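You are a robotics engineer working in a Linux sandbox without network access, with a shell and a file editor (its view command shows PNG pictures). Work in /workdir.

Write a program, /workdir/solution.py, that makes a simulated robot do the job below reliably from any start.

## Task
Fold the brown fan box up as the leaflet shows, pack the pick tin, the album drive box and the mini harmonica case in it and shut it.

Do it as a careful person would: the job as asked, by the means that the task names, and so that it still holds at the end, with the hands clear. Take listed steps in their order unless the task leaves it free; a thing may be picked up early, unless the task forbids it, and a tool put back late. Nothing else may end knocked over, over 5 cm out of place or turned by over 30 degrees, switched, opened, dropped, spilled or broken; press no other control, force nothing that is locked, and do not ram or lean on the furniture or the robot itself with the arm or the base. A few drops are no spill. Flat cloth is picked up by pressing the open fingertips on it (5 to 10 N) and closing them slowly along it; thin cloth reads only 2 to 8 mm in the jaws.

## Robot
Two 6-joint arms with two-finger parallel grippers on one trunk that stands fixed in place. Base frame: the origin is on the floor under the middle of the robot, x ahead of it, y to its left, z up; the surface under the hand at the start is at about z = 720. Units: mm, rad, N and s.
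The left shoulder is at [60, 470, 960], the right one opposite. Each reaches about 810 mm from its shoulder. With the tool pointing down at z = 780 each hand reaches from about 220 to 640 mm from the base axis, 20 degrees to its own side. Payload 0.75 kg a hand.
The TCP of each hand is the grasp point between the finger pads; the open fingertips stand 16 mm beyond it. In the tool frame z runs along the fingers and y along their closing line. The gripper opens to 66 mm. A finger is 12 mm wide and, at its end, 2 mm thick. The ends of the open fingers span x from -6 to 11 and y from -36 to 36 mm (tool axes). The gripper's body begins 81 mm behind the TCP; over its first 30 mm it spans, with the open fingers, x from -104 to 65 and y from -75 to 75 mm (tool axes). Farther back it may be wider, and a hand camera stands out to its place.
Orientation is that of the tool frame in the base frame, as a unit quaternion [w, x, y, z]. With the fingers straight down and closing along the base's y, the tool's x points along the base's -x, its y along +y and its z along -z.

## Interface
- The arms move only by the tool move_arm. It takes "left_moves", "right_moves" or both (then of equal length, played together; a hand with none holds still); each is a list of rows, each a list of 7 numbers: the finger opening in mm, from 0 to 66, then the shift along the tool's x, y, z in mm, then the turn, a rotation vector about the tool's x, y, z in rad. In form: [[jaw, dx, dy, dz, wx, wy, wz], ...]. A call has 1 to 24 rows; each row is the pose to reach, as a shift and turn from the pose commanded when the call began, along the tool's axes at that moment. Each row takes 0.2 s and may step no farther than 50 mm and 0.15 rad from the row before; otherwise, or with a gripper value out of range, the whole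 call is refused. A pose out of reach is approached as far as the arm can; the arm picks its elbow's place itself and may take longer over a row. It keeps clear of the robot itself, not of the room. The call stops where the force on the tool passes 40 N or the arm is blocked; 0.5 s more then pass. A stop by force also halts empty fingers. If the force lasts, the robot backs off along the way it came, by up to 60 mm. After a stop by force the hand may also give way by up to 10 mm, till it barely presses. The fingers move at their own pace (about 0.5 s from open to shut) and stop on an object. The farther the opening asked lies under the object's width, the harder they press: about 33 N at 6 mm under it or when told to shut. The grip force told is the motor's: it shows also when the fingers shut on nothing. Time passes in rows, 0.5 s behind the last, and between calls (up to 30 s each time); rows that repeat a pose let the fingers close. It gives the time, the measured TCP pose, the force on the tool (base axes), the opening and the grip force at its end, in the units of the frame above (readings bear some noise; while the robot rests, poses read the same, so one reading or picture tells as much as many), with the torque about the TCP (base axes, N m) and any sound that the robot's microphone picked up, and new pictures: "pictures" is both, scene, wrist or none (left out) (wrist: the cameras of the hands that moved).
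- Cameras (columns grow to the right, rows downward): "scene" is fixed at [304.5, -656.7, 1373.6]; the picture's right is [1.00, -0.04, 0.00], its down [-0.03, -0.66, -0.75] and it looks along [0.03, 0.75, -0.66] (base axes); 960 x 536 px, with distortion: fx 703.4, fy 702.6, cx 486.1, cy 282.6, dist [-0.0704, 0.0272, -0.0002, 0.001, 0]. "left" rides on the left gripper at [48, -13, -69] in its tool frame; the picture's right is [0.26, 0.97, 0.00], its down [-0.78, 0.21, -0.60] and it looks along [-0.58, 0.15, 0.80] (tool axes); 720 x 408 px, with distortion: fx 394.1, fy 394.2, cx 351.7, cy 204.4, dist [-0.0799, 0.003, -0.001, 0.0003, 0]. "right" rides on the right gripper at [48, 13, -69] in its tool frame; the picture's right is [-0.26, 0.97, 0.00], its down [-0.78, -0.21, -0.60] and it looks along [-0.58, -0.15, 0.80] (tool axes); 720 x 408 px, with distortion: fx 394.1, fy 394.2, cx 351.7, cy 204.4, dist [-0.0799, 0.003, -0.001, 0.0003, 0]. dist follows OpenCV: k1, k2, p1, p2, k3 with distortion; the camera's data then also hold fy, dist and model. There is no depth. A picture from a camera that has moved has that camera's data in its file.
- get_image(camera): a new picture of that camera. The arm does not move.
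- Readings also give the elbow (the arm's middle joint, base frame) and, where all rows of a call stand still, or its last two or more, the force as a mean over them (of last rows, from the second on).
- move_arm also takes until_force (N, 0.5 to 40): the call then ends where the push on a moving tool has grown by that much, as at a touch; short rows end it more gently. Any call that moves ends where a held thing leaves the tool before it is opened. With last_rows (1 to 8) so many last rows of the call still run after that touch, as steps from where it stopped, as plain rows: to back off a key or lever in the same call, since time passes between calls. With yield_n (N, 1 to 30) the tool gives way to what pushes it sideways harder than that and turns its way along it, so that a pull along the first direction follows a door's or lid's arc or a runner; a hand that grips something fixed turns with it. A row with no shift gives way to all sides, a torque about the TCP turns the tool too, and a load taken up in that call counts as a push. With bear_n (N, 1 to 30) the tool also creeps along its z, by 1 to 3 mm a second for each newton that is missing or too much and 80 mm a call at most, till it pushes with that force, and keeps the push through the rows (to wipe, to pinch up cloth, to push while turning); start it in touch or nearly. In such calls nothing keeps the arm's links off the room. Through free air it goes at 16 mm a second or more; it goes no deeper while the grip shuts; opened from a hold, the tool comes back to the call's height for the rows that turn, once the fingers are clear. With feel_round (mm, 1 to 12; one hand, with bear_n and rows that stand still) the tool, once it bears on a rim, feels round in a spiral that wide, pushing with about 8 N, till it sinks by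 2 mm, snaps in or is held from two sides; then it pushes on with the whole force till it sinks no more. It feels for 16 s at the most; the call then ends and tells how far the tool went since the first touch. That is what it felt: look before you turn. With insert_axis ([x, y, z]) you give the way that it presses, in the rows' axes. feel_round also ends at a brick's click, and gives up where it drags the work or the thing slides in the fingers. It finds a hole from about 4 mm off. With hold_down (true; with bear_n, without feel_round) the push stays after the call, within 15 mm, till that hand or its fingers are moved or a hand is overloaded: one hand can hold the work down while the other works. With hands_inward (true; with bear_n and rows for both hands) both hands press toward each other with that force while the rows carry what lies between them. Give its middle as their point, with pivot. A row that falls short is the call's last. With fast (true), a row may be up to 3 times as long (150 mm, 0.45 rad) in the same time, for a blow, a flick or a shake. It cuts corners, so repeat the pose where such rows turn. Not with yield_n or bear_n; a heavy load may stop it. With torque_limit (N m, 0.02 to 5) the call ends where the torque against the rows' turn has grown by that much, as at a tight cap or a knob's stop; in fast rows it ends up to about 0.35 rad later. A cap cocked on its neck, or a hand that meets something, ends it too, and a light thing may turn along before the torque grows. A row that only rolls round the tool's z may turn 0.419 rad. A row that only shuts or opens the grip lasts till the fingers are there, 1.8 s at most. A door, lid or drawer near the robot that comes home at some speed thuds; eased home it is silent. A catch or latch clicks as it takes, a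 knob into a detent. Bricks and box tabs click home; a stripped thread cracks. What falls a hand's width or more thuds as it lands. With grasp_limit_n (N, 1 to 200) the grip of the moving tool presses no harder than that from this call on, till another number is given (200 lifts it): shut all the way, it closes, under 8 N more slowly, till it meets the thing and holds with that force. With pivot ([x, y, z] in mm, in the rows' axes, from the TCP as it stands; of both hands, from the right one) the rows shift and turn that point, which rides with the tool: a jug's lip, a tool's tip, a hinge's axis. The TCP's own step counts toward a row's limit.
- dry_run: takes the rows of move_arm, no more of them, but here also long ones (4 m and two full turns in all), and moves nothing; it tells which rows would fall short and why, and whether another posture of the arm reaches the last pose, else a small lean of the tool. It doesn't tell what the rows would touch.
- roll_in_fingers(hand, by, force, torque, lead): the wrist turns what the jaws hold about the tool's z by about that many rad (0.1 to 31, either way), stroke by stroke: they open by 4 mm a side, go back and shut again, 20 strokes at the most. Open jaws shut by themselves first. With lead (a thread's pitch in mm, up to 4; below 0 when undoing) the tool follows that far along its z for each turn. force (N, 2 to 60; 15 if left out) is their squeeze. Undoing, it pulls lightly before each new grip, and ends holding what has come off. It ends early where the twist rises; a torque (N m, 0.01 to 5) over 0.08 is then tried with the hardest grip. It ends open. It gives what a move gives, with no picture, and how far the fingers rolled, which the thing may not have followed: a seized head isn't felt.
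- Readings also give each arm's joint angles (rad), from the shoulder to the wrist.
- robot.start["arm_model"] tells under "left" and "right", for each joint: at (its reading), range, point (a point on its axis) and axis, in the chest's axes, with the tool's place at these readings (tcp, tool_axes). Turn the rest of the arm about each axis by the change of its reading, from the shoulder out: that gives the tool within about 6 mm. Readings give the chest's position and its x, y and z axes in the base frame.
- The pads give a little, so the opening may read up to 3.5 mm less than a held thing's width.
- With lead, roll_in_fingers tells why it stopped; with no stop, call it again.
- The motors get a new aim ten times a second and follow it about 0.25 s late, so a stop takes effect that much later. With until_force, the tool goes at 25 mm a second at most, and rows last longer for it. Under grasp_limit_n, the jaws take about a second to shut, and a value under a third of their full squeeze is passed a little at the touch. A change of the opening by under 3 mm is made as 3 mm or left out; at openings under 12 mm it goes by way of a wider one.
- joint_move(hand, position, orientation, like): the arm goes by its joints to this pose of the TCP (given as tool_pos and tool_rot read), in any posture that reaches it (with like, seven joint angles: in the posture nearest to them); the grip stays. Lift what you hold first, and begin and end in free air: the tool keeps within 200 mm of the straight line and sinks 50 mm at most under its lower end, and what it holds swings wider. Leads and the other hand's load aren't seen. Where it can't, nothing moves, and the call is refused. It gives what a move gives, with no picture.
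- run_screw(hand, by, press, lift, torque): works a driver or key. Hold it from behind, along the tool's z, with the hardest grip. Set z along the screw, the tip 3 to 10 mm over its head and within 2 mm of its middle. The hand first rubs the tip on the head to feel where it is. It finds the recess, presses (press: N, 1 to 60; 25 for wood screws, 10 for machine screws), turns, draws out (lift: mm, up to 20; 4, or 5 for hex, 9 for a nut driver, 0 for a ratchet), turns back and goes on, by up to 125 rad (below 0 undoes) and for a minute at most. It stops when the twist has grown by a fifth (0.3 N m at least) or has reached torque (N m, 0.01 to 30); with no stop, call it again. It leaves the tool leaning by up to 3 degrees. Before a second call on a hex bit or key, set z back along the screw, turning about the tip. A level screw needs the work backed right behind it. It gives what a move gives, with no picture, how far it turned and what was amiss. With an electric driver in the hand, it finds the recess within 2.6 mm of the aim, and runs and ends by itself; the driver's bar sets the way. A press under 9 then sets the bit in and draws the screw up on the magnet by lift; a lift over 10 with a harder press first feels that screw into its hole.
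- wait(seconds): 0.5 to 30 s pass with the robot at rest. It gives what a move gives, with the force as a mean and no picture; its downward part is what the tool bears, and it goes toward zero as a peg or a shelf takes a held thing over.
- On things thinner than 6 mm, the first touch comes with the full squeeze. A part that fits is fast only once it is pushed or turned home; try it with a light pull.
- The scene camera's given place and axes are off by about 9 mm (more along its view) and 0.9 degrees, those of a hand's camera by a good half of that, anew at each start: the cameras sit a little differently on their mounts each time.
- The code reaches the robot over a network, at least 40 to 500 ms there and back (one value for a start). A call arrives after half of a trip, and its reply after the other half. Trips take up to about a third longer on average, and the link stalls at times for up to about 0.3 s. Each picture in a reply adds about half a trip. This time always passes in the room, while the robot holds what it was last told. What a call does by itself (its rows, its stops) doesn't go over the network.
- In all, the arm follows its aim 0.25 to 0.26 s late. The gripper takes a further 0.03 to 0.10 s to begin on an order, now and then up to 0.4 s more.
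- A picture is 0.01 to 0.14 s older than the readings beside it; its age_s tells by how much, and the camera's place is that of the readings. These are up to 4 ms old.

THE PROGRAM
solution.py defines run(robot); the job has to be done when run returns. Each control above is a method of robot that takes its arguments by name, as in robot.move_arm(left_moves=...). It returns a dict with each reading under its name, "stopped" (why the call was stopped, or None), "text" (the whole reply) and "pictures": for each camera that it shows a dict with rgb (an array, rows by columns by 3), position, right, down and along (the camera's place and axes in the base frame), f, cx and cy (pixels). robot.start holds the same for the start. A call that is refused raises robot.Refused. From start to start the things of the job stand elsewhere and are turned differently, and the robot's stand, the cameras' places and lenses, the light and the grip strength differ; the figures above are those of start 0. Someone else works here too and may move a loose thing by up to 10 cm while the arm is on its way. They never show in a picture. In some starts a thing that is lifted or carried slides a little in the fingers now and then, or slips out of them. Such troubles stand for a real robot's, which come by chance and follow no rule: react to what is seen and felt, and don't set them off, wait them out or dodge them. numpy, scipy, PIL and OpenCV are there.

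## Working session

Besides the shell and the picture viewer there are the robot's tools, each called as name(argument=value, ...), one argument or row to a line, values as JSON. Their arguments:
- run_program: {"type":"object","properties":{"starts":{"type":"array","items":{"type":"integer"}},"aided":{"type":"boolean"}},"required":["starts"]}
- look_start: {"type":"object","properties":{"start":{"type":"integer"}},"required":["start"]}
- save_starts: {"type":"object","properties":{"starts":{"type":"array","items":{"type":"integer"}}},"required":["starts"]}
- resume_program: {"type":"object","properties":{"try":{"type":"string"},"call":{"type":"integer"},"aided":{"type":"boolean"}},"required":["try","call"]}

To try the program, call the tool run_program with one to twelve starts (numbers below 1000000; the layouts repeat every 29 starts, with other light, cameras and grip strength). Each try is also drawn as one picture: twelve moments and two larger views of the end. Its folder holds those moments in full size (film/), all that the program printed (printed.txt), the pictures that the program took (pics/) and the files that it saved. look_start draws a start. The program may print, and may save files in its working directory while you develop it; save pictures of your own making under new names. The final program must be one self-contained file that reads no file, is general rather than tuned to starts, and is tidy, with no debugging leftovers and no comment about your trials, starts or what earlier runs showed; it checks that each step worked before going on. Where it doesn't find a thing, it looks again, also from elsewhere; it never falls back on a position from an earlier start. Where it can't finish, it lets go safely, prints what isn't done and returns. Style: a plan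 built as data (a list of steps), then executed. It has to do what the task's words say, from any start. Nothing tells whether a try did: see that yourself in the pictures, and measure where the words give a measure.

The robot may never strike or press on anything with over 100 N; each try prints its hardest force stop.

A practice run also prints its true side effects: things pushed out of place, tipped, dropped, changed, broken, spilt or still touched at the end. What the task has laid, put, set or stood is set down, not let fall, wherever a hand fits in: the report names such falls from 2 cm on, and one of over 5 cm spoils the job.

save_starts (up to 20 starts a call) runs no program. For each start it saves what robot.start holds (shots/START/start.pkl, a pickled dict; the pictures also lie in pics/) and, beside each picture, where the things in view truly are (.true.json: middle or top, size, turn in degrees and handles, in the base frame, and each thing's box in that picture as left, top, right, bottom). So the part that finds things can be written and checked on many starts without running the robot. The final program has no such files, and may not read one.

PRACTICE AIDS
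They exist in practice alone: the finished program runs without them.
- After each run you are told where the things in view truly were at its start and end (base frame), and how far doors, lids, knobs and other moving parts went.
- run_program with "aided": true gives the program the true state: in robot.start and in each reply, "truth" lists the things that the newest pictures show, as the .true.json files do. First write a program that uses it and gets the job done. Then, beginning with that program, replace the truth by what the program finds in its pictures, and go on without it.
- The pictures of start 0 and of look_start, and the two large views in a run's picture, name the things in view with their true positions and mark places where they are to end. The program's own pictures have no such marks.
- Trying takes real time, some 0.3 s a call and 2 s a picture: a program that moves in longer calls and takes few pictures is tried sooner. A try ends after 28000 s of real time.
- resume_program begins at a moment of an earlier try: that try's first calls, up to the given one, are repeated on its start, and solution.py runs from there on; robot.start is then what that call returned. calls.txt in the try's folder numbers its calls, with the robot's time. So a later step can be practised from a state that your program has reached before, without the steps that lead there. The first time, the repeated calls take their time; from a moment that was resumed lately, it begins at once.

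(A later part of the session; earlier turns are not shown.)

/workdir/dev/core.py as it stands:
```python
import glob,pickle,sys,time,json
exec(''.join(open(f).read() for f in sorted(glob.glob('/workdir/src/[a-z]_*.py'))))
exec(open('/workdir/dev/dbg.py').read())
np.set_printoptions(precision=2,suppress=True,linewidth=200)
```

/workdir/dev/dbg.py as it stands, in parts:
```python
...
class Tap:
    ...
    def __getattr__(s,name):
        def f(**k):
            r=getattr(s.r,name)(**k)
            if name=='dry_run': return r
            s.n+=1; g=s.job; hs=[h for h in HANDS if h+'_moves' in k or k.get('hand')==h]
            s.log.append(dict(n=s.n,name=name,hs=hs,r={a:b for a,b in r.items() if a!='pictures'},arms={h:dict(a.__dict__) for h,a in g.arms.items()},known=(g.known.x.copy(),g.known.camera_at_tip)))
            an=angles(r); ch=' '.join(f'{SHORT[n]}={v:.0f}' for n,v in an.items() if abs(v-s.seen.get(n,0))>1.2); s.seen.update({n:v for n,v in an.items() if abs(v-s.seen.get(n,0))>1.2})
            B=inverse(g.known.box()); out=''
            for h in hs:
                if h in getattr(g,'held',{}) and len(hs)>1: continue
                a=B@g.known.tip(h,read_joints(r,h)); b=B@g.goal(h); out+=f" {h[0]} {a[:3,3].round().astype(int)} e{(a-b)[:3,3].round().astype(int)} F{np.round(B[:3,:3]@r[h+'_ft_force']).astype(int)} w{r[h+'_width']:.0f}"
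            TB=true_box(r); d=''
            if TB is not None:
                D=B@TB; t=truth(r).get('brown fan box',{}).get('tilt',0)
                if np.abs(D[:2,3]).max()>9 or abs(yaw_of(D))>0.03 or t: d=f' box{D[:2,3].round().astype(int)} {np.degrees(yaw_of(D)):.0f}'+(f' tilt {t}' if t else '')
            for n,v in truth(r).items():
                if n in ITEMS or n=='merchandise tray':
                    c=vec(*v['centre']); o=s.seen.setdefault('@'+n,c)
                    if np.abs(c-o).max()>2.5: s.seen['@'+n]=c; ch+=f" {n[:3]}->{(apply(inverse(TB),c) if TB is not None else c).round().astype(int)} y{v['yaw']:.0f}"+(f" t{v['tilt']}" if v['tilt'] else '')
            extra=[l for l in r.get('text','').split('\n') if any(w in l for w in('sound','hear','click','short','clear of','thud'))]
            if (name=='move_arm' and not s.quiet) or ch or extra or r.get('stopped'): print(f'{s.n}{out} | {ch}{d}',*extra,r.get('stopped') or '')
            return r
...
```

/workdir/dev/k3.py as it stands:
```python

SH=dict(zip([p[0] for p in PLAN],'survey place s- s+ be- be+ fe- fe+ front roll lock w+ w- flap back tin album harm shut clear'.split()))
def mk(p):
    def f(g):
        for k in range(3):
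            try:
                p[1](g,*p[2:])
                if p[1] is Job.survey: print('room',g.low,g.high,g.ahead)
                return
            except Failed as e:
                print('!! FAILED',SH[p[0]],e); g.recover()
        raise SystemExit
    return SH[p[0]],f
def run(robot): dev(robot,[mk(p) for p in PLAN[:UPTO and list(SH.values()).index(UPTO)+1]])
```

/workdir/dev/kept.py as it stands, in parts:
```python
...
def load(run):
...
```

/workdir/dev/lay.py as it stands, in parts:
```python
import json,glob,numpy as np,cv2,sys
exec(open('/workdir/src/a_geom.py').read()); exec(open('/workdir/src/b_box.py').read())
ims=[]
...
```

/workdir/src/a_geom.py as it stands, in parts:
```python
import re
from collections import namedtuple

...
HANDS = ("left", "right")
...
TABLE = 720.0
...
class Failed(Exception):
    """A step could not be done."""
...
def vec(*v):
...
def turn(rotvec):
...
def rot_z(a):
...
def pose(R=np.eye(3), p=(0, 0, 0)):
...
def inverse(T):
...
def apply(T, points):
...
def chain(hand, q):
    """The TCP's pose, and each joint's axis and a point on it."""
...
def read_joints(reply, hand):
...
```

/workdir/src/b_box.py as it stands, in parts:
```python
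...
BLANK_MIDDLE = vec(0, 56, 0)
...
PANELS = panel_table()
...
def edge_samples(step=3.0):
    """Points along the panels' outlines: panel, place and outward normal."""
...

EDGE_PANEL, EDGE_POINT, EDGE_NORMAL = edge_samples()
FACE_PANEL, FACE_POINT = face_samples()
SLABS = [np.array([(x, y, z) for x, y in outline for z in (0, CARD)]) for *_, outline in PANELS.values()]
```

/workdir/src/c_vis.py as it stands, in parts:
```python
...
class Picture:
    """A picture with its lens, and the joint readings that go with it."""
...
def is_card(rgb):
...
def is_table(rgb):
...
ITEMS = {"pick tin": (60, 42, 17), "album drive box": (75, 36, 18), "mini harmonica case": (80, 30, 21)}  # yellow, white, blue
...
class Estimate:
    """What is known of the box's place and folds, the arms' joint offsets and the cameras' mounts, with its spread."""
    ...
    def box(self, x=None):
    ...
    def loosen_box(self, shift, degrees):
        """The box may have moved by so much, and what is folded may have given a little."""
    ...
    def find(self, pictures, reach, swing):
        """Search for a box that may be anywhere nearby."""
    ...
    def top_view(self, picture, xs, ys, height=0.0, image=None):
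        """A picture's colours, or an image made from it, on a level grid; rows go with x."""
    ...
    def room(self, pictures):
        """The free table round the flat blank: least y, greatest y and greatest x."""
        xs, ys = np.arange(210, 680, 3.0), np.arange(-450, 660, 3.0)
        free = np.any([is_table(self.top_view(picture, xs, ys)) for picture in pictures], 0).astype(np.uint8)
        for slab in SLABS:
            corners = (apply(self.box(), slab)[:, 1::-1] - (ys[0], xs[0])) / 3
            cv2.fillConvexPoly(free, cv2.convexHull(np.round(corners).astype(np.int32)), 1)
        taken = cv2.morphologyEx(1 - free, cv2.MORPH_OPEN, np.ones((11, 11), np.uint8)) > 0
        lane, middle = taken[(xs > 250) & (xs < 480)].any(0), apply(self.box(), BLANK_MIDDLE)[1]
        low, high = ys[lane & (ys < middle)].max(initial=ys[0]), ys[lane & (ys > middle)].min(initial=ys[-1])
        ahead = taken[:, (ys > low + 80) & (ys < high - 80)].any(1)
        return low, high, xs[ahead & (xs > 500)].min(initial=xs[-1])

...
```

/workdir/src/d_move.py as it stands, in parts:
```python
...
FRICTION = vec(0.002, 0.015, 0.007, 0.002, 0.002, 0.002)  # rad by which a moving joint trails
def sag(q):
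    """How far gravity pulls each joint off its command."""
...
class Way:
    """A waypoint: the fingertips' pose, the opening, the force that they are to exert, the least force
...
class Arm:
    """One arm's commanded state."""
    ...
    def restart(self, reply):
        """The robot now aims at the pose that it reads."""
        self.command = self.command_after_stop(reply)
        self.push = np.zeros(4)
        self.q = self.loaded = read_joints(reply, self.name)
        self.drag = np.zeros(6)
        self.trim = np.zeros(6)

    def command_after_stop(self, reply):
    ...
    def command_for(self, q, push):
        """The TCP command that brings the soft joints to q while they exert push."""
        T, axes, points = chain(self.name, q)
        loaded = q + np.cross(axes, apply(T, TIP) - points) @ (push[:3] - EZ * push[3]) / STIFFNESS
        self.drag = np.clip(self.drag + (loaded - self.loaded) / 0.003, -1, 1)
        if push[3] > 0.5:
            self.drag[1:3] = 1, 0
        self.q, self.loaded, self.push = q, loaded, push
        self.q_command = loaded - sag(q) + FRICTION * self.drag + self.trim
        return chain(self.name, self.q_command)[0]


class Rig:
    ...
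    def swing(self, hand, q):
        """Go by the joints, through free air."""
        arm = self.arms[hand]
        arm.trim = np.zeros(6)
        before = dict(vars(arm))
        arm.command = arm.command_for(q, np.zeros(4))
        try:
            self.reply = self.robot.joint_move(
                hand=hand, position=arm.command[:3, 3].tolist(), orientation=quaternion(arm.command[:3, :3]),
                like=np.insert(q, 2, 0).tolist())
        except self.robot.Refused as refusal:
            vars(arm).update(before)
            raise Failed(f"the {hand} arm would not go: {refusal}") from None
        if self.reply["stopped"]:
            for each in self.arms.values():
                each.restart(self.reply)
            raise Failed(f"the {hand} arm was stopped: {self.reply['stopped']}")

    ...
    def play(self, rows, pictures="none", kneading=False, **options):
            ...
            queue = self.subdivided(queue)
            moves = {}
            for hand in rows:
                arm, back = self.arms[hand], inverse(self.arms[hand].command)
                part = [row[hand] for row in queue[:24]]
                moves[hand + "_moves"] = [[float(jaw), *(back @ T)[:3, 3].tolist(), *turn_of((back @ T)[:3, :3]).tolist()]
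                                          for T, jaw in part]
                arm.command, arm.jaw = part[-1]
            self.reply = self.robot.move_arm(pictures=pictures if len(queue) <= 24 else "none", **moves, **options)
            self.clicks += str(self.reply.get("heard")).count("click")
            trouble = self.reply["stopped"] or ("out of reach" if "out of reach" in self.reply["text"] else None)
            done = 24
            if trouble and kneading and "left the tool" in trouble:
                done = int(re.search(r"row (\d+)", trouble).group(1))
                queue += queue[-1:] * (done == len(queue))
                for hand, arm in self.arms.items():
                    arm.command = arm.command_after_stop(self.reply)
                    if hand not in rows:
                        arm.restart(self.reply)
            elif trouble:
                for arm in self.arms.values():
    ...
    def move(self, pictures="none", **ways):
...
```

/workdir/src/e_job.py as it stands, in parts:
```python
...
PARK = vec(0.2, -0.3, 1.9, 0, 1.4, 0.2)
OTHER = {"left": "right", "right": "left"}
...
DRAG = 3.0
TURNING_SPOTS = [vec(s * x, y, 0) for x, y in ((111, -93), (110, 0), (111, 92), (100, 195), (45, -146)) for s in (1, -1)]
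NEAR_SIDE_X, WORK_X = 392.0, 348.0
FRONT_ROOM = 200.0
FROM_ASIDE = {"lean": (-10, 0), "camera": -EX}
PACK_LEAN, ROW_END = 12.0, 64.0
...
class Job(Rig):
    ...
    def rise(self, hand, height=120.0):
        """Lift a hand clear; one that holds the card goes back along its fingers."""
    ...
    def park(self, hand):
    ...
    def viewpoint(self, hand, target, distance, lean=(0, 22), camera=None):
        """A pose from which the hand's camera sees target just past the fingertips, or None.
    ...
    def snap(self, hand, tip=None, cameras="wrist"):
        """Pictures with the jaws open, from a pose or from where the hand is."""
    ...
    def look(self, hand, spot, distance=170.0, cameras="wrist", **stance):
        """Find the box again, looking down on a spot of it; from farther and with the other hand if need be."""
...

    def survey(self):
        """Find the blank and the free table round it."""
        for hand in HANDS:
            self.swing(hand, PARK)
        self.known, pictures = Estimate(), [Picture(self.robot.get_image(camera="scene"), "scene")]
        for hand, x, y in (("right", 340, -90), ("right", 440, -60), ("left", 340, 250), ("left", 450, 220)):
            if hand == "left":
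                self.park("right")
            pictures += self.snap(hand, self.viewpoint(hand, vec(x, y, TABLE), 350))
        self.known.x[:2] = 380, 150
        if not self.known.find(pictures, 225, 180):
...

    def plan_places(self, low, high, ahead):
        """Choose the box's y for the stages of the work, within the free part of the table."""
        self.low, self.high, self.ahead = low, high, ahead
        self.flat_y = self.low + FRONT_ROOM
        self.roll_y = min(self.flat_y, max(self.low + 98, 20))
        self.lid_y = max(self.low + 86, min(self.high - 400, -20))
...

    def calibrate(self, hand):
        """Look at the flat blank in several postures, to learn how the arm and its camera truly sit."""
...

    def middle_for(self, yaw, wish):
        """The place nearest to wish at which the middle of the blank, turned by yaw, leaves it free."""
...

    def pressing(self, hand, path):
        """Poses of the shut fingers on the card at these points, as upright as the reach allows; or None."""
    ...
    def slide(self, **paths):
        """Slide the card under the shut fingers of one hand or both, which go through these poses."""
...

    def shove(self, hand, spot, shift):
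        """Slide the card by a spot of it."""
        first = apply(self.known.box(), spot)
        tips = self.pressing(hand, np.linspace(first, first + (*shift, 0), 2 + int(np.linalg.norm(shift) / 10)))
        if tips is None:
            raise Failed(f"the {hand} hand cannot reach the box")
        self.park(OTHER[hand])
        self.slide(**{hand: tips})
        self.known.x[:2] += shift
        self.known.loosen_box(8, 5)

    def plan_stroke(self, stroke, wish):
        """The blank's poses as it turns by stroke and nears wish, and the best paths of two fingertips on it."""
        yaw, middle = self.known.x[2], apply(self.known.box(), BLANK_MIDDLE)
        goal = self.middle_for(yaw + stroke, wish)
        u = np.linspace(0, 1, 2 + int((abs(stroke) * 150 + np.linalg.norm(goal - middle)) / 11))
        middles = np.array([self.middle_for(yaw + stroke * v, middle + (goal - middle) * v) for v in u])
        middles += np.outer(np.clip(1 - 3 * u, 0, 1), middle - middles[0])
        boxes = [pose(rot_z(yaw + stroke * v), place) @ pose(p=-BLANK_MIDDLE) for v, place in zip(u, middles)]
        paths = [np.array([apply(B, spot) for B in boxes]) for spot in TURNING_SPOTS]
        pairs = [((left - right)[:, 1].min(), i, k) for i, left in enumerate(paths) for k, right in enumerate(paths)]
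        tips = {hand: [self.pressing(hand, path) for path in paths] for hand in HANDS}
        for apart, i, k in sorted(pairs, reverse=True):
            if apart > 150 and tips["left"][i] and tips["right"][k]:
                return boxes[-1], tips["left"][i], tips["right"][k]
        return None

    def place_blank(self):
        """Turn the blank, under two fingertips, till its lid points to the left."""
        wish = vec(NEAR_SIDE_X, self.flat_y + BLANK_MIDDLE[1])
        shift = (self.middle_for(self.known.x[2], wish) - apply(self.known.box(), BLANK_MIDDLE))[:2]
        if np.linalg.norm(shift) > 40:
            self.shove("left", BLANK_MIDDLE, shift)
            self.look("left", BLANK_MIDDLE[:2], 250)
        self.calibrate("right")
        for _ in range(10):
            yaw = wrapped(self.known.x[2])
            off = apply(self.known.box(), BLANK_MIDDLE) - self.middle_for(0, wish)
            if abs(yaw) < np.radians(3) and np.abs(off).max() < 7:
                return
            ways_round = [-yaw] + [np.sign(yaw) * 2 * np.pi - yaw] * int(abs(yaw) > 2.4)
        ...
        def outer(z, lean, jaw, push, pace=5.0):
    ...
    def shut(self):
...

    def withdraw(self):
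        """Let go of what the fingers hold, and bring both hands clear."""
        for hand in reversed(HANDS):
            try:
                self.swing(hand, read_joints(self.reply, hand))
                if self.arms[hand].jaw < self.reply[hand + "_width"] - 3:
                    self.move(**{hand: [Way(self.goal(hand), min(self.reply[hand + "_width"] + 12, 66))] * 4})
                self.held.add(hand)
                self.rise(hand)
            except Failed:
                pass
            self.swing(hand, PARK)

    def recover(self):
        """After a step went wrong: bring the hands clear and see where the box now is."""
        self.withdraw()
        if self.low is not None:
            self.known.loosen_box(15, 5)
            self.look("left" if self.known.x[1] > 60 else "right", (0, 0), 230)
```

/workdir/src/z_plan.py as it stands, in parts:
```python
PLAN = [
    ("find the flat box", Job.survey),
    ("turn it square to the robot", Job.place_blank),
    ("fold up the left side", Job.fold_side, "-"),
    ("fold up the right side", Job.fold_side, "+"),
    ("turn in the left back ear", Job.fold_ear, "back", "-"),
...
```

```bash
cd /workdir && cp -r src keep/src_$(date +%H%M) && python - <<'E'
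p='src/b_box.py'; s=open(p).read()
s=s.replace('''EDGE_PANEL, EDGE_POINT, EDGE_NORMAL = edge_samples()''','''def inland(points):
    """How far inside the flat blank's outline these points of it lie."""
    mask = np.zeros((600, 600), np.uint8)
    for *_, outline in PANELS.values():
        cv2.fillPoly(mask, [np.round(outline).astype(np.int32) + 300], 1)
    for x in (-64, 30):
        mask[234:240, x + 300:x + 335] = 0
    columns, rows = np.moveaxis(np.clip(np.round(points[..., :2]).astype(int) + 300, 0, 599), -1, 0)
    return cv2.distanceTransform(mask, cv2.DIST_L2, 5)[rows, columns]


EDGE_PANEL, EDGE_POINT, EDGE_NORMAL = edge_samples()''')
open(p,'w').write(s)

p='src/c_vis.py'; s=open(p).read()
old=s[s.index("        free = np.any([is_table(self.top_view"):s.index("        lane, middle = taken")]
new='''        views, blank = [self.top_view(picture, xs, ys) for picture in pictures], np.zeros((len(xs), len(ys)), np.uint8)
        for slab in SLABS:
            corners = (apply(self.box(), slab)[:, 1::-1] - (ys[0], xs[0])) / 3
            cv2.fillConvexPoly(blank, cv2.convexHull(np.round(corners).astype(np.int32)), 1)
        taken = (~np.any([is_table(view) | is_card(view) & (blank > 0) for view in views], 0)).astype(np.uint8)
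        taken = taken & cv2.dilate(cv2.erode(taken, np.ones((11, 11))), np.ones((19, 19))) > 0
'''
s=s.replace(old,new)
open(p,'w').write(s)

p='src/e_job.py'; s=open(p).read()
s=s.replace('''TURNING_SPOTS = [vec(s * x, y, 0) for x, y in ((111, -93), (110, 0), (111, 92), (100, 195), (45, -146)) for s in (1, -1)]
''','''CREEP = 0.15                            # how much farther than the card a finger that slides it goes
''')
old=s[s.index("    def middle_for("):s.index("    def pressing(")]
new='''    def middle_for(self, yaws, wish):
        """The place nearest to wish at which the middle of the blank, turned by any of these yaws, leaves it free."""
        corners = np.concatenate([(np.concatenate(SLABS) - BLANK_MIDDLE) @ rot_z(yaw).T for yaw in yaws])
        y = min(max(wish[1], self.low + 8 - corners[:, 1].min()), self.high - 22 - corners[:, 1].max())
        return vec(min(wish[0], self.ahead - 12 - corners[:, 0].max()), y, TABLE)

'''
s=s.replace(old,new)
old=s[s.index("    def shove("):s.index("        for _ in range(10):\n            yaw = wrapped")]
new='''    def shove(self, hand, spot, shift):
        """Slide the card by a spot of it, at first more sideways than ahead or back."""
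        u = np.linspace(0, 1, 2 + int(np.linalg.norm(shift) / 9))
        tips = self.pressing(hand, apply(self.known.box(), spot)[:2] + np.c_[u ** 2, u] * shift * (1 + CREEP))
        if tips is None:
            raise Failed(f"the {hand} hand cannot reach the box")
        self.park(OTHER[hand])
        self.slide(**{hand: tips})
        self.known.x[:2] += shift
        self.known.loosen_box(8, 5)

    def plan_stroke(self, stroke, wish):
        """The blank's pose after it has turned by stroke and neared wish, and the best paths of two fingertips on it."""
        yaw, middle = self.known.x[2], apply(self.known.box(), BLANK_MIDDLE)
        goal = self.middle_for([yaw + stroke], wish)
        u = np.linspace(0, 1, 2 + int((abs(stroke) * 170 + np.linalg.norm(goal - middle)) / 11))
        middles = np.array([self.middle_for(yaw + stroke * (v + vec(0, 0.1)), middle + (goal - middle) * v) for v in u])
        middles += np.outer(np.clip(1 - 4 * u, 0, 1), middle - middles[0])
        boxes = [pose(rot_z(yaw + stroke * v), place) @ pose(p=-BLANK_MIDDLE) for v, place in zip(u, middles)]
        spots = [FACE_POINT]
        for before, after in zip(boxes, boxes[1:]):
            spots.append(spots[-1] + CREEP * (spots[-1] - apply(inverse(after) @ before, spots[-1])))
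        safe = inland(FACE_POINT + 2.5 * (np.array(spots) - FACE_POINT)).min(0) > 11
        paths = np.array([apply(B, points[safe]) for B, points in zip(boxes, spots)]).swapaxes(0, 1)
        apart = (paths[:, None, :, 1] - paths[None, :, :, 1]).min(2)
        tips = functools.cache(lambda hand, k: self.pressing(hand, paths[k]))
        for left, right in sorted(np.argwhere(apart > 150), key=lambda pair: -apart[tuple(pair)]):
            if tips("left", left) and tips("right", right):
                return boxes[-1], tips("left", left), tips("right", right)
        return None

    def place_blank(self):
        """Turn the blank, under two fingertips, till its lid points to the left."""
        wish = vec(NEAR_SIDE_X, self.flat_y + BLANK_MIDDLE[1])
        shift = (self.middle_for(self.known.x[2] + vec(-0.3, 0, 0.3), wish) - apply(self.known.box(), BLANK_MIDDLE))[:2]
        if np.linalg.norm(shift) > 40 or shift[1] < -10:
            self.shove("left", BLANK_MIDDLE, shift)
            self.look("left", BLANK_MIDDLE[:2], 250)
        self.calibrate("right")
'''
s=s.replace(old,new)
s=s.replace("self.middle_for(0, wish)","self.middle_for([0], wish)")
open(p,'w').write(s)
p='src/a_geom.py'; s=open(p).read()
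s=s.replace("import re\n","import functools\nimport re\n")
open(p,'w').write(s)
E
cat dev/dry.py; cd dev; python - <<'E'
from kept import *
for run in ('068_start13','068_start25','068_start28','068_start5','068_start2','068_start7'):
    L=[l for l in load(run) if l[0]<=28]; K=L[-1][2]
    print(run,K.room([l[1] for l in L]))
E
```

```text
from core import *
import multiprocessing,os
class Fake:
    Refused=KeyError
    def __init__(s):
        s.start={h+'_joint angles':np.insert(PARK,2,0) for h in HANDS}; s.g=None; s.w=8
    def rep(s,**k):
        return dict({h+'_joint angles':np.insert(a.q,2,0) for h,a in s.g.arms.items()},stopped=None,text='',heard='click',**{h+'_width':s.w for h in HANDS})
    move_arm=joint_move=rep
def layout(s):
    T={}
    for f in glob.glob(f'/workdir/shots/{s}/**/*.true.json',recursive=True):
        d=json.load(open(f)); d=d if isinstance(d,list) else d.get('things',d)
        for x in d: T[x['name']]=x
    return T
def test(a):
    s,seed=a; rng=np.random.default_rng(seed*100+s); T=layout(s); t=T['album drive box']; c=vec(*t['centre']); y=np.radians(t['yaw'])
    P=np.array([c[:2]+rot_z(y)[:2,:2]@(a,b) for a in(-50,50) for b in np.linspace(-110,110,45)]); low=P[(P[:,0]>250)&(P[:,0]<480),1].max()
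    r=Fake(); g=Job(r); r.g=g; high={13:471,2:462}.get(s,min(low+560,465)); K=g.known
    if seed:
        for h in HANDS: K.x[K.ARM[h]][:6]=rng.normal(size=6)*vec(0.012,0.015,0.015,0.04,0.03,0.03)
    g.plan_places(low,high,590) if hasattr(g,'plan_places') else None
    b=T['brown fan box']; K.x[:3]=*b['centre'][:2],np.radians(b['yaw'])
    if seed: K.x[:2]+=rng.normal(size=2)*15; K.x[2]+=rng.normal()*0.15
    def look(hand,spot,distance=170,cameras='',**st):
        if OTHER[hand] not in g.held: g.park(OTHER[hand])
        tip=g.viewpoint(hand,apply(K.box(),(*spot,0)),distance,**st)
        if tip is None: notes.add('noview '+name)
        else: g.fly(hand,tip,tip[2,3]-TABLE)
    def check(hand,spot,crease,hoped,least,**st): look(hand,spot,**st); K.expect(crease,hoped,2)
    br=Job.bring
    def bring(x,y,locked=False):
        br(g,x,y,locked)
        if seed and x is not None and not g.held: K.x[0]=x+rng.uniform(-8,8); K.x[1]=y+rng.uniform(-8,8)
    def pack(n):
        g.bring(WORK_X,g.pack_y,True)
        if n not in T: return
        t=T[n]; it=Item(pose(rot_z(np.radians(t['yaw'])%np.pi),(*t['centre'][:2],724)),*ITEMS[n]); r.w=it.width
        g.fly('right',raised(g.grip(it),85)); g.take(it,(43,-1,-45)[list(ITEMS).index(n)],CARD); r.w=8
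    g.look,g.check,g.bring,g.calibrate=look,check,bring,lambda h:None; stat={}; notes=set()
    cf=Arm.command_for
    def spyc(a,q,push):
        P=apply(chain(a.name,q)[0],BODY+TIP); gap=P[P[:,2]<845,0].min(initial=999)-180
        if gap<2: stat[name]=(round(gap),(inverse(K.box())@K.tip(a.name,q))[:3,3].round().tolist(),round(K.x[0]))
        if abs(q[3])>2 and os.environ.get('Q'): stat[name+'Q']=(a.name[0],round(q[3],1),round(q[4],2))
        return cf(a,q,push)
    Arm.command_for=spyc; out=''
    for name,f,*args in PLAN[1:]:
        try: pack(*args) if f is Job.pack else f(g,*args)
        except Failed as e:
            out+=f' [{name}: {e} {[x.name for x in traceback.extract_tb(e.__traceback__)][1:]}]'; g.held.clear()
            if 'turn it' in name: K.x[:3]=392,g.flat_y,0
    Arm.command_for=cf
    return f'{s}/{seed} low {low:.0f}{out} {stat or ""} {notes or ""}' if out or stat or notes else None
if __name__=='__main__':
    jobs=[(s,k) for s in (eval(sys.argv[2]) if len(sys.argv)>2 else range(29)) for k in range(int(sys.argv[1]))]
    with multiprocessing.Pool(2) as p: print(*filter(None,p.map(test,jobs)),sep='\n')
068_start13 (np.float64(-48.0), np.float64(456.0), np.float64(606.0))
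068_start25 (np.float64(-147.0), np.float64(351.0), np.float64(630.0))
068_start28 (np.float64(-69.0), np.float64(453.0), np.float64(633.0))
068_start5 (np.float64(-129.0), np.float64(402.0), np.float64(621.0))
068_start2 (np.float64(-57.0), np.float64(456.0), np.float64(567.0))
068_start7 (np.float64(-252.0), np.float64(303.0), np.float64(615.0))
```

```bash
cd /workdir/dev && sed -i "s/high={13:471,2:462}.get(s,min(low+560,465))/high=T['folded tour t-shirt']['centre'][1]+795 if 'folded tour t-shirt' in T else min(low+540,455)/" dry.py && python - <<'E'
s=open('dry.py').read()
s=s.replace("    g.look,g.check","""    sl=g.slide; cnt=[]
    def slide(**p):
        if name.startswith('turn it'): cnt.append(len(p))
        sl(**p)
    g.slide=slide
    g.look,g.check""")
s=s.replace("    Arm.command_for=cf\n","    Arm.command_for=cf\n    if len(cnt)>5: out+=str(cnt)\n")
open('dry.py','w').write(s)
E
time OMP_NUM_THREADS=1 python dry.py 3
```

```text
26/2 low -164 {'turn in the left front ear': (1, [-98.0, -72.0, 13.0], 372)} 
27/1 low -93 {'pack the pick tin': (1, [-75.0, -143.0, 38.0], 351)} 
real	0m39.162s
user	1m16.657s
sys	0m0.044s
```

```bash
cd /workdir && sed -i "s/if n in ITEMS or n=='merchandise tray':/if n in ITEMS or n=='merchandise tray' or 'shirt' in n or 'leaflet' in n:/" dev/dbg.py && UPTO=place python dev/mk.py k3.py
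```

```text
(no output)
```

run_program(
  starts=[13,25,9,24],
  aided=true,
)

```text
start 13: the program ran to its end; ended at 65 s after 36 calls; force stops 0; side effects: none; picture: runs/071_start13/film.png
truly, at the start (base frame, mm): brown fan box middle [396.0, 299.0, 722.0], turned 179.0 degrees; pick tin middle [416.0, -125.0, 732.0], turned -74.0 degrees; brown fan box inside top [396.0, 297.0, 723.0], turned 179.0 degrees; album drive box middle [486.0, -99.0, 733.0], turned -69.0 degrees; mini harmonica case middle [551.0, -75.0, 734.0], turned -65.0 degrees; brown fan box back wall middle [395.0, 205.0, 722.0], turned to 0.2 degrees (shut 90.0, open 0.0); brown fan box right back ear middle [285.0, 208.0, 722.0], turned to 0.2 degrees (shut 90.0, open 0.0); brown fan box lid middle [394.0, 117.0, 721.0], turned to 0.0 degrees (shut 90.0, open 0.0); brown fan box right side middle [286.0, 300.0, 722.0], turned to -0.0 degrees (shut 90.0, open 0.0); brown fan box right lid wing middle [294.0, 116.0, 722.0], turned to 0.0 degrees (shut 90.0, open 0.0); brown fan box left back ear middle [505.0, 204.0, 722.0], turned to 0.2 degrees (shut 90.0, open 0.0); brown fan box left lid wing middle [494.0, 113.0, 721.0], turned to 0.0 degrees (shut 90.0, open 0.0); brown fan box left side middle [507.0, 297.0, 722.0], turned to -0.0 degrees (shut 90.0, open 0.0); brown fan box front wall middle [398.0, 392.0, 722.0], turned to 0.3 degrees (shut 90.0, open 0.0); brown fan box lid flap middle [392.0, 34.0, 721.0], turned to 0.0 degrees (shut 90.0, open 0.0); brown fan box right front ear middle [287.0, 395.0, 722.0], turned to -0.0 degrees (shut 90.0, open 0.0)
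truly, at the end (base frame, mm): brown fan box middle [398.0, 253.0, 722.0], turned 179.0 degrees; pick tin middle [416.0, -125.0, 732.0], turned -74.0 degrees; brown fan box inside top [398.0, 252.0, 723.0], turned 179.0 degrees; album drive box middle [486.0, -99.0, 733.0], turned -69.0 degrees; mini harmonica case middle [551.0, -75.0, 734.0], turned -65.0 degrees; folded tour t-shirt middle [431.0, -341.0, 772.0], turned -90.0 degrees; folded tour t-shirt middle [427.0, -339.0, 751.0], turned -89.0 degrees; tour t-shirt middle [370.0, 552.0, 755.0], its own corners (two of the hem, then the upper outer ends) [[371.0, 467.0, 722.0], [343.0, 556.0, 722.0], [471.0, 579.0, 721.0], [295.0, 490.0, 721.0]], the middle of its top edge [424.0, 659.0, 726.0], 19% lying open; brown fan box inner wall middle [401.0, 401.0, 723.0], turned to 0.0 degrees (shut 90.0, open 0.0); brown fan box wall top middle [400.0, 374.0, 722.0], turned to 0.1 degrees (shut 90.0, open 0.0); folded tour t-shirt middle [427.0, -345.0, 730.0], turned -91.0 degrees; brown fan box front wall middle [400.0, 347.0, 722.0], turned to 1.0 degrees (shut 90.0, open 0.0); brown fan box right front ear middle [289.0, 350.0, 722.0], turned to -0.0 degrees (shut 90.0, open 0.0); brown fan box right side middle [287.0, 256.0, 722.0], turned to 0.2 degrees (shut 90.0, open 0.0); brown fan box left front ear middle [510.0, 346.0, 722.0], turned to -0.0 degrees (shut 90.0, open 0.0); brown fan box left side middle [508.0, 251.0, 722.0], turned to 0.2 degrees (shut 90.0, open 0.0)
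truly, parts that move: brown fan box back wall turns from 90 (shut) to 0 (open) degrees: 0.2 at the start, 0 to 0.2 on the way, -0 at the end; brown fan box right back ear turns from 90 (shut) to 0 (open) degrees: 0.2 at the start, 0.2 to 0.2 on the way, 0.2 at the end; brown fan box lid turns from 90 (shut) to 0 (open) degrees: 0 at the start, 0 to 0 on the way, -0 at the end; brown fan box right side turns from 90 (shut) to 0 (open) degrees: -0 at the start, -0 to 0.2 on the way, 0.2 at the end; brown fan box right lid wing turns from 90 (shut) to 0 (open) degrees: 0 at the start, 0 to 0 on the way, 0 at the end; brown fan box left back ear turns from 90 (shut) to 0 (open) degrees: 0.2 at the start, 0.2 to 0.2 on the way, 0.2 at the end; brown fan box left lid wing turns from 90 (shut) to 0 (open) degrees: 0 at the start, 0 to 0.1 on the way, 0.1 at the end; brown fan box left side turns from 90 (shut) to 0 (open) degrees: -0 at the start, -0 to 0.2 on the way, 0.2 at the end
room -48.0 456.0 606.0
!! ^^^^^^^^^^^^^^^^^^^^^^^^^^^
!!         like=np.insert(q, 2, 0).tolist())
!!         ^^^^^^^^^^^^^^^^^^^^^^^^^^^^^^^^^
!!   File "solution.py", line 1588, in f
!!     if np.abs(c-o).max()>2.5: s.seen['@'+n]=c; ch+=f" {n[:3]}->{(apply(inverse(TB),c) if TB is not None else c).round().astype(int)} y{v['yaw']:.0f}"+(f" t{v['tilt']}"
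!!                                                                                                                                        ~^^^^^^^
!! KeyError: 'yaw'
!!

start 25: the program ran to its end; ended at 143 s after 83 calls; force stops 0; side effects: none; picture: runs/071_start25/film.png
truly, at the start (base frame, mm): brown fan box middle [402.0, 183.0, 721.0], turned -167.0 degrees; pick tin middle [549.0, -166.0, 732.0], turned 113.0 degrees; brown fan box inside top [402.0, 181.0, 723.0], turned -167.0 degrees; album drive box middle [483.0, -200.0, 733.0], turned 117.0 degrees; mini harmonica case middle [421.0, -232.0, 734.0], turned 121.0 degrees; brown fan box right side middle [294.0, 157.0, 721.0], turned to 0.0 degrees (shut 90.0, open 0.0); brown fan box right back ear middle [316.0, 67.0, 721.0], turned to 0.0 degrees (shut 90.0, open 0.0); brown fan box back wall middle [423.0, 92.0, 721.0], turned to -0.0 degrees (shut 90.0, open 0.0); brown fan box right front ear middle [272.0, 249.0, 721.0], turned to -0.0 degrees (shut 90.0, open 0.0); brown fan box right lid wing middle [347.0, -20.0, 721.0], turned to 0.0 degrees (shut 90.0, open 0.0); brown fan box front wall middle [380.0, 273.0, 721.0], turned to -0.0 degrees (shut 90.0, open 0.0); brown fan box lid middle [444.0, 6.0, 721.0], turned to 0.0 degrees (shut 90.0, open 0.0); brown fan box wall top middle [374.0, 300.0, 721.0], turned to -0.0 degrees (shut 90.0, open 0.0); brown fan box left side middle [509.0, 208.0, 721.0], turned to 0.0 degrees (shut 90.0, open 0.0); brown fan box left back ear middle [531.0, 118.0, 721.0], turned to 0.0 degrees (shut 90.0, open 0.0); brown fan box inner wall middle [367.0, 326.0, 721.0], turned to 0.0 degrees (shut 90.0, open 0.0)
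truly, at the end (base frame, mm): brown fan box middle [393.0, 44.0, 722.0], turned -1.0 degrees; pick tin middle [549.0, -166.0, 732.0], turned 113.0 degrees; brown fan box inside top [393.0, 46.0, 723.0], turned -1.0 degrees; album drive box middle [483.0, -200.0, 733.0], turned 117.0 degrees; mini harmonica case middle [421.0, -232.0, 734.0], turned 121.0 degrees; brown fan box back wall middle [396.0, 137.0, 722.0], turned to -0.0 degrees (shut 90.0, open 0.0); brown fan box right back ear middle [506.0, 134.0, 722.0], turned to 0.2 degrees (shut 90.0, open 0.0); brown fan box right side middle [504.0, 41.0, 722.0], turned to 0.1 degrees (shut 90.0, open 0.0); brown fan box lid middle [398.0, 225.0, 721.0], turned to 0.0 degrees (shut 90.0, open 0.0); brown fan box left back ear middle [285.0, 140.0, 722.0], turned to 0.2 degrees (shut 90.0, open 0.0); folded tour t-shirt middle [431.0, -441.0, 772.0], turned -90.0 degrees; brown fan box left side middle [283.0, 47.0, 722.0], turned to 0.3 degrees (shut 90.0, open 0.0); brown fan box front wall middle [391.0, -49.0, 722.0], turned to -0.0 degrees (shut 90.0, open 0.0); brown fan box right lid wing middle [498.0, 226.0, 722.0], turned to 0.4 degrees (shut 90.0, open 0.0); brown fan box right front ear middle [501.0, -54.0, 722.0], turned to 0.2 degrees (shut 90.0, open 0.0); brown fan box wall top middle [390.0, -77.0, 722.0], turned to 0.7 degrees (shut 90.0, open 0.0)
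truly, parts that move: brown fan box right side turns from 90 (shut) to 0 (open) degrees: 0 at the start, 0 to 0.3 on the way, 0.1 at the end; brown fan box right back ear turns from 90 (shut) to 0 (open) degrees: 0 at the start, 0 to 0.2 on the way, 0.2 at the end; brown fan box back wall turns from 90 (shut) to 0 (open) degrees: -0 at the start, -0 to -0 on the way, -0 at the end; brown fan box right front ear turns from 90 (shut) to 0 (open) degrees: -0 at the start, -0 to 0.2 on the way, 0.2 at the end; brown fan box right lid wing turns from 90 (shut) to 0 (open) degrees: 0 at the start, -0.1 to 0.4 on the way, 0.4 at the end; brown fan box front wall turns from 90 (shut) to 0 (open) degrees: -0 at the start, -0 to 0.2 on the way, -0 at the end; brown fan box lid turns from 90 (shut) to 0 (open) degrees: 0 at the start, 0 to 0 on the way, 0 at the end; brown fan box wall top turns from 90 (shut) to 0 (open) degrees: -0 at the start, -0 to 0.7 on the way, 0.7 at the end
room -147.0 348.0 633.0
== end @ 83

start 9: the program ran to its end; ended at 150 s after 74 calls; force stops 0; side effects: none; picture: runs/071_start9/film.png
truly, at the start (base frame, mm): brown fan box middle [274.0, 242.0, 721.0], turned -141.0 degrees; pick tin middle [371.0, -126.0, 732.0], turned -98.0 degrees; brown fan box inside top [275.0, 241.0, 723.0], turned -141.0 degrees; album drive box middle [445.0, -131.0, 733.0], turned -94.0 degrees; mini harmonica case middle [515.0, -136.0, 734.0], turned -89.0 degrees; merchandise tray middle [443.0, -131.0, 725.0], turned -94.0 degrees; brown fan box right lid wing middle [310.0, 36.0, 721.0], turned to 0.0 degrees (shut 90.0, open 0.0); brown fan box back wall middle [332.0, 169.0, 721.0], turned to -0.0 degrees (shut 90.0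, open 0.0); brown fan box left back ear middle [418.0, 239.0, 721.0], turned to 0.0 degrees (shut 90.0, open 0.0); brown fan box lid middle [387.0, 101.0, 721.0], turned to -0.0 degrees (shut 90.0, open 0.0); brown fan box lid flap middle [439.0, 35.0, 721.0], turned to 0.0 degrees (shut 90.0, open 0.0); brown fan box left lid wing middle [467.0, 161.0, 721.0], turned to 0.0 degrees (shut 90.0, open 0.0); brown fan box left side middle [360.0, 311.0, 721.0], turned to 0.0 degrees (shut 90.0, open 0.0); folded tour t-shirt middle [381.0, -341.0, 772.0], turned -90.0 degrees; brown fan box right back ear middle [245.0, 101.0, 721.0], turned to 0.0 degrees (shut 90.0, open 0.0); folded tour t-shirt middle [377.0, -339.0, 751.0], turned -89.0 degrees
truly, at the end (base frame, mm): brown fan box middle [393.0, 127.0, 721.0], turned 0.0 degrees; pick tin middle [371.0, -126.0, 732.0], turned -98.0 degrees; brown fan box inside top [393.0, 129.0, 723.0], turned 0.0 degrees; album drive box middle [445.0, -131.0, 733.0], turned -94.0 degrees; mini harmonica case middle [515.0, -136.0, 734.0], turned -89.0 degrees; brown fan box back wall middle [393.0, 221.0, 721.0], turned to 0.0 degrees (shut 90.0, open 0.0); brown fan box right side middle [503.0, 127.0, 722.0], turned to 0.1 degrees (shut 90.0, open 0.0); brown fan box right back ear middle [503.0, 220.0, 722.0], turned to 0.3 degrees (shut 90.0, open 0.0); brown fan box front wall middle [393.0, 34.0, 722.0], turned to 0.0 degrees (shut 90.0, open 0.0); brown fan box left side middle [282.0, 127.0, 722.0], turned to 0.3 degrees (shut 90.0, open 0.0); folded tour t-shirt middle [381.0, -341.0, 772.0], turned -90.0 degrees; brown fan box left back ear middle [282.0, 220.0, 722.0], turned to 0.4 degrees (shut 90.0, open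 0.0); brown fan box lid middle [393.0, 309.0, 722.0], turned to -0.0 degrees (shut 90.0, open 0.0); brown fan box right front ear middle [503.0, 32.0, 722.0], turned to 0.3 degrees (shut 90.0, open 0.0); brown fan box wall top middle [393.0, 7.0, 722.0], turned to -0.1 degrees (shut 90.0, open 0.0); brown fan box right lid wing middle [493.0, 311.0, 722.0], turned to 0.6 degrees (shut 90.0, open 0.0)
truly, parts that move: brown fan box right lid wing turns from 90 (shut) to 0 (open) degrees: 0 at the start, 0 to 0.6 on the way, 0.6 at the end; brown fan box back wall turns from 90 (shut) to 0 (open) degrees: -0 at the start, -0 to 0.1 on the way, 0 at the end; brown fan box left back ear turns from 90 (shut) to 0 (open) degrees: 0 at the start, 0 to 0.5 on the way, 0.4 at the end; brown fan box lid turns from 90 (shut) to 0 (open) degrees: -0 at the start, -0 to -0 on the way, -0 at the end; brown fan box lid flap turns from 90 (shut) to 0 (open) degrees: 0 at the start, 0 to 0.3 on the way, 0 at the end; brown fan box left lid wing turns from 90 (shut) to 0 (open) degrees: 0 at the start, 0 to 0.5 on the way, 0.4 at the end; brown fan box left side turns from 90 (shut) to 0 (open) degrees: 0 at the start, 0 to 0.3 on the way, 0.3 at the end; brown fan box right back ear turns from 90 (shut) to 0 (open) degrees: 0 at the start, 0 to 0.3 on the way, 0.3 at the end
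room -75.0 453.0 621.0
== end @ 74

start 24: the program ran to its end; ended at 161 s after 78 calls; force stops 0; side effects: none; picture: runs/071_start24/film.png
truly, at the start (base frame, mm): brown fan box middle [433.0, 235.0, 721.0], turned 136.0 degrees; pick tin middle [276.0, -204.0, 732.0], turned -94.0 degrees; brown fan box inside top [432.0, 234.0, 723.0], turned 136.0 degrees; album drive box middle [350.0, -204.0, 733.0], turned -90.0 degrees; mini harmonica case middle [420.0, -203.0, 734.0], turned -85.0 degrees; brown fan box left back ear middle [448.0, 92.0, 721.0], turned to 0.0 degrees (shut 90.0, open 0.0); brown fan box left lid wing middle [377.0, 33.0, 721.0], turned to 0.0 degrees (shut 90.0, open 0.0); brown fan box back wall middle [368.0, 168.0, 721.0], turned to -0.0 degrees (shut 90.0, open 0.0); brown fan box lid middle [307.0, 105.0, 721.0], turned to 0.0 degrees (shut 90.0, open 0.0); brown fan box left side middle [512.0, 158.0, 721.0], turned to 0.0 degrees (shut 90.0, open 0.0); brown fan box lid flap middle [249.0, 45.0, 721.0], turned to 0.0 degrees (shut 90.0, open 0.0); merchandise tray middle [348.0, -204.0, 725.0], turned -90.0 degrees; brown fan box right lid wing middle [233.0, 172.0, 721.0], turned to 0.0 degrees (shut 90.0, open 0.0); brown fan box right back ear middle [289.0, 245.0, 721.0], turned to 0.0 degrees (shut 90.0, open 0.0); folded tour t-shirt middle [431.0, -391.0, 772.0], turned -90.0 degrees; brown fan box left front ear middle [578.0, 226.0, 721.0], turned to -0.0 degrees (shut 90.0, open 0.0)
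truly, at the end (base frame, mm): brown fan box middle [397.0, 57.0, 722.0], turned 1.0 degrees; pick tin middle [276.0, -204.0, 732.0], turned -94.0 degrees; brown fan box inside top [397.0, 59.0, 723.0], turned 1.0 degrees; album drive box middle [350.0, -204.0, 733.0], turned -90.0 degrees; mini harmonica case middle [420.0, -203.0, 734.0], turned -85.0 degrees; brown fan box back wall middle [396.0, 150.0, 721.0], turned to 0.0 degrees (shut 90.0, open 0.0); brown fan box right side middle [507.0, 58.0, 722.0], turned to 0.2 degrees (shut 90.0, open 0.0); brown fan box right back ear middle [506.0, 151.0, 722.0], turned to 0.9 degrees (shut 90.0, open 0.0); brown fan box left side middle [286.0, 56.0, 722.0], turned to 0.1 degrees (shut 90.0, open 0.0); brown fan box front wall middle [398.0, -36.0, 722.0], turned to 0.0 degrees (shut 90.0, open 0.0); brown fan box left back ear middle [285.0, 149.0, 722.0], turned to 0.6 degrees (shut 90.0, open 0.0); brown fan box lid middle [395.0, 238.0, 721.0], turned to -0.0 degrees (shut 90.0, open 0.0); folded tour t-shirt middle [431.0, -391.0, 772.0], turned -90.0 degrees; brown fan box wall top middle [398.0, -63.0, 722.0], turned to -0.1 degrees (shut 90.0, open 0.0); brown fan box right front ear middle [508.0, -37.0, 722.0], turned to 0.2 degrees (shut 90.0, open 0.0); brown fan box right lid wing middle [495.0, 242.0, 722.0], turned to 0.2 degrees (shut 90.0, open 0.0)
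truly, parts that move: brown fan box left back ear turns from 90 (shut) to 0 (open) degrees: 0 at the start, 0 to 0.6 on the way, 0.6 at the end; brown fan box left lid wing turns from 90 (shut) to 0 (open) degrees: 0 at the start, 0 to 0.5 on the way, 0.5 at the end; brown fan box back wall turns from 90 (shut) to 0 (open) degrees: -0 at the start, -0 to 0.1 on the way, 0 at the end; brown fan box lid turns from 90 (shut) to 0 (open) degrees: 0 at the start, 0 to 0 on the way, -0 at the end; brown fan box left side turns from 90 (shut) to 0 (open) degrees: 0 at the start, 0 to 0.2 on the way, 0.1 at the end; brown fan box lid flap turns from 90 (shut) to 0 (open) degrees: 0 at the start, 0 to 0.5 on the way, 0 at the end; brown fan box right lid wing turns from 90 (shut) to 0 (open) degrees: 0 at the start, 0 to 0.2 on the way, 0.2 at the end; brown fan box right back ear turns from 90 (shut) to 0 (open) degrees: 0 at the start, 0 to 1.4 on the way, 0.9 at the end
room -147.0 408.0 630.0
== end @ 78
be+=1
```

```bash
cd /workdir && python - <<'E'
p='src/e_job.py'; s=open(p).read()
old=s[s.index("    def survey(self):"):s.index("    def plan_places(")]
new='''    def overview(self):
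        """Pictures of the whole table, from all three cameras."""
        for hand in HANDS:
            self.park(hand)
        pictures = [Picture(self.robot.get_image(camera="scene"), "scene")]
        for hand, x, y in (("right", 340, -90), ("right", 440, -60), ("left", 340, 250), ("left", 450, 220)):
            self.park(OTHER[hand])
            pictures += self.snap(hand, self.viewpoint(hand, vec(x, y, TABLE), 350))
        return pictures

    def survey(self):
        """Find the blank and the free table round it."""
        self.known = Estimate()
        self.known.x[:2] = 380, 150
        pictures = self.overview()
        if not self.known.find(pictures, 225, 180):
            raise Failed("the flat box is not to be seen")
        self.plan_places(*self.known.room(pictures + self.calibrate("left")))

'''
s=s.replace(old,new)
s=s.replace("        self.flat_y = self.low + FRONT_ROOM\n","        self.flat_y = self.low + np.clip(self.high - self.low - 302, 188, 200)\n")
s=s.replace("FRONT_ROOM = 200.0\n","")
old=s[s.index("    def place_blank(self):"):s.index("        for _ in range(10):\n            yaw = wrapped")]
new='''    def wish(self):
        """Where the middle of the blank is to lie."""
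        return vec(NEAR_SIDE_X, self.flat_y + BLANK_MIDDLE[1])

    def free_blank(self):
        """Slide the blank to where it has room to turn. What it has touched may have come along."""
        for nearest in (40, 80, 80):
            goal = self.middle_for(self.known.x[2] + vec(-0.3, 0, 0.3), self.wish())
            shift = (goal - apply(self.known.box(), BLANK_MIDDLE))[:2]
            if np.linalg.norm(shift) < nearest and shift[1] > -10:
                break
            self.shove("left", BLANK_MIDDLE, shift)
            pictures = self.overview()
            if not self.known.find(pictures, 135, 40):
                raise Failed("the flat box is not to be seen")
            self.plan_places(*self.known.room(pictures))
        self.calibrate("right")

    def turn_blank(self):
        """Turn the blank, under two fingertips, till its lid points to the left."""
        wish = self.wish()
'''
s=s.replace(old,new)
old=s[s.index("    def withdraw(self):"):]
new='''    def withdraw(self):
        """Let go of what the fingers hold, and bring both hands clear."""
        for hand in reversed(HANDS):
            with contextlib.suppress(Failed):
                self.swing(hand, read_joints(self.reply, hand))
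                if self.arms[hand].jaw < self.reply[hand + "_width"] - 3:
                    self.move(**{hand: [Way(self.goal(hand), min(self.reply[hand + "_width"] + 12, 66))] * 4})
                self.held.add(hand)
                self.rise(hand)
            self.swing(hand, PARK)

    def recover(self):
        """After a step went wrong: bring the hands clear and see where the box now is."""
        self.withdraw()
        if self.low is not None:
            self.known.loosen_box(15, 5)
            self.look("left" if self.known.x[1] > 60 else "right", (0, 0), 230)
'''
s=s.replace(old,new)
open(p,'w').write(s)
p='src/a_geom.py'; s=open(p).read()
s=s.replace("import functools\n","import contextlib\nimport functools\n")
open(p,'w').write(s)

p='src/z_plan.py'; s=open(p).read()
s=s.replace('''    ("turn it square to the robot", Job.place_blank),
''','''    ("slide it into the open", Job.free_blank),
    ("turn it square to the robot", Job.turn_blank),
''')
s=s.rstrip()+'''
ATTEMPTS = 4


def attempt(job, what, step, *arguments):
    """Do a step, and again where it fails. Tells whether it is done."""
    for _ in range(ATTEMPTS):
        try:
            step(job, *arguments)
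            return True
        except Failed as reason:
            print(f"Could not {what}: {reason}.")
        with contextlib.suppress(Failed):
            job.recover()
    return False


def run(robot):
    job = Job(robot)
    for index, step in enumerate(PLAN):
        if not attempt(job, *step):
            with contextlib.suppress(Failed):
                job.withdraw()
            print("Not done: " + "; ".join(what for what, *_ in PLAN[index:]) + ".")
            return
    print("The box is folded, packed and shut.")
'''
open(p,'w').write(s)

p='src/d_move.py'; s=open(p).read()
s=s.replace("        self.trim = np.zeros(6)\n","").replace("        arm.trim = np.zeros(6)\n","")
s=s.replace('''        self.q_command = loaded - sag(q) + FRICTION * self.drag + self.trim
        return chain(self.name, self.q_command)[0]''','''        return chain(self.name, loaded - sag(q) + FRICTION * self.drag)[0]''')
s=s.replace('''            self.reply = self.robot.move_arm(pictures=pictures if len(queue) <= 24 else "none", **moves, **options)
''','''            try:
                self.reply = self.robot.move_arm(pictures=pictures if len(queue) <= 24 else "none", **moves, **options)
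            except self.robot.Refused as refusal:
                raise Failed(f"the arm would not go: {refusal}") from None
''')
open(p,'w').write(s)

p='dev/k3.py'; s=open(p).read()
s=s.replace("survey place s-","survey free place s-").replace("if p[1] is Job.survey:","if p[1] is Job.free_blank:")
s=s.replace("print('!! FAILED',SH[p[0]],e); g.recover()","""print('!! FAILED',SH[p[0]],g.robot.n,e)
                try: g.recover()
                except Failed as e: print('!! recover failed',e)""")
open(p,'w').write(s)
p='dev/dbg.py'; s=open(p).read()
s=s.replace("""y{v['yaw']:.0f}"+(f" t{v['tilt']}" if v['tilt'] else '')""","""y{v.get('yaw',0):.0f}"+(f" t{v['tilt']}" if v.get('tilt') else '')""")
s=s.replace("or 'shirt' in n or","or n=='tour t-shirt' or")
s=s.replace("{(apply(inverse(TB),c) if TB is not None else c).round()","{(apply(inverse(TB),c) if TB is not None and n in ITEMS else c).round()")
open(p,'w').write(s)
p='dev/dry.py'; s=open(p).read()
s=s.replace("    g.look,g.check","    g.overview=lambda:[]; K.find=lambda *a:True; K.room=lambda p:(low,high,590)\n    g.look,g.check")
open(p,'w').write(s)
E
cd dev; OMP_NUM_THREADS=1 python dry.py 2; cd ..; python dev/mk.py k3.py
```

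```text
27/1 low -93 {'pack the pick tin': (1, [-75.0, -143.0, 38.0], 351)} 
```

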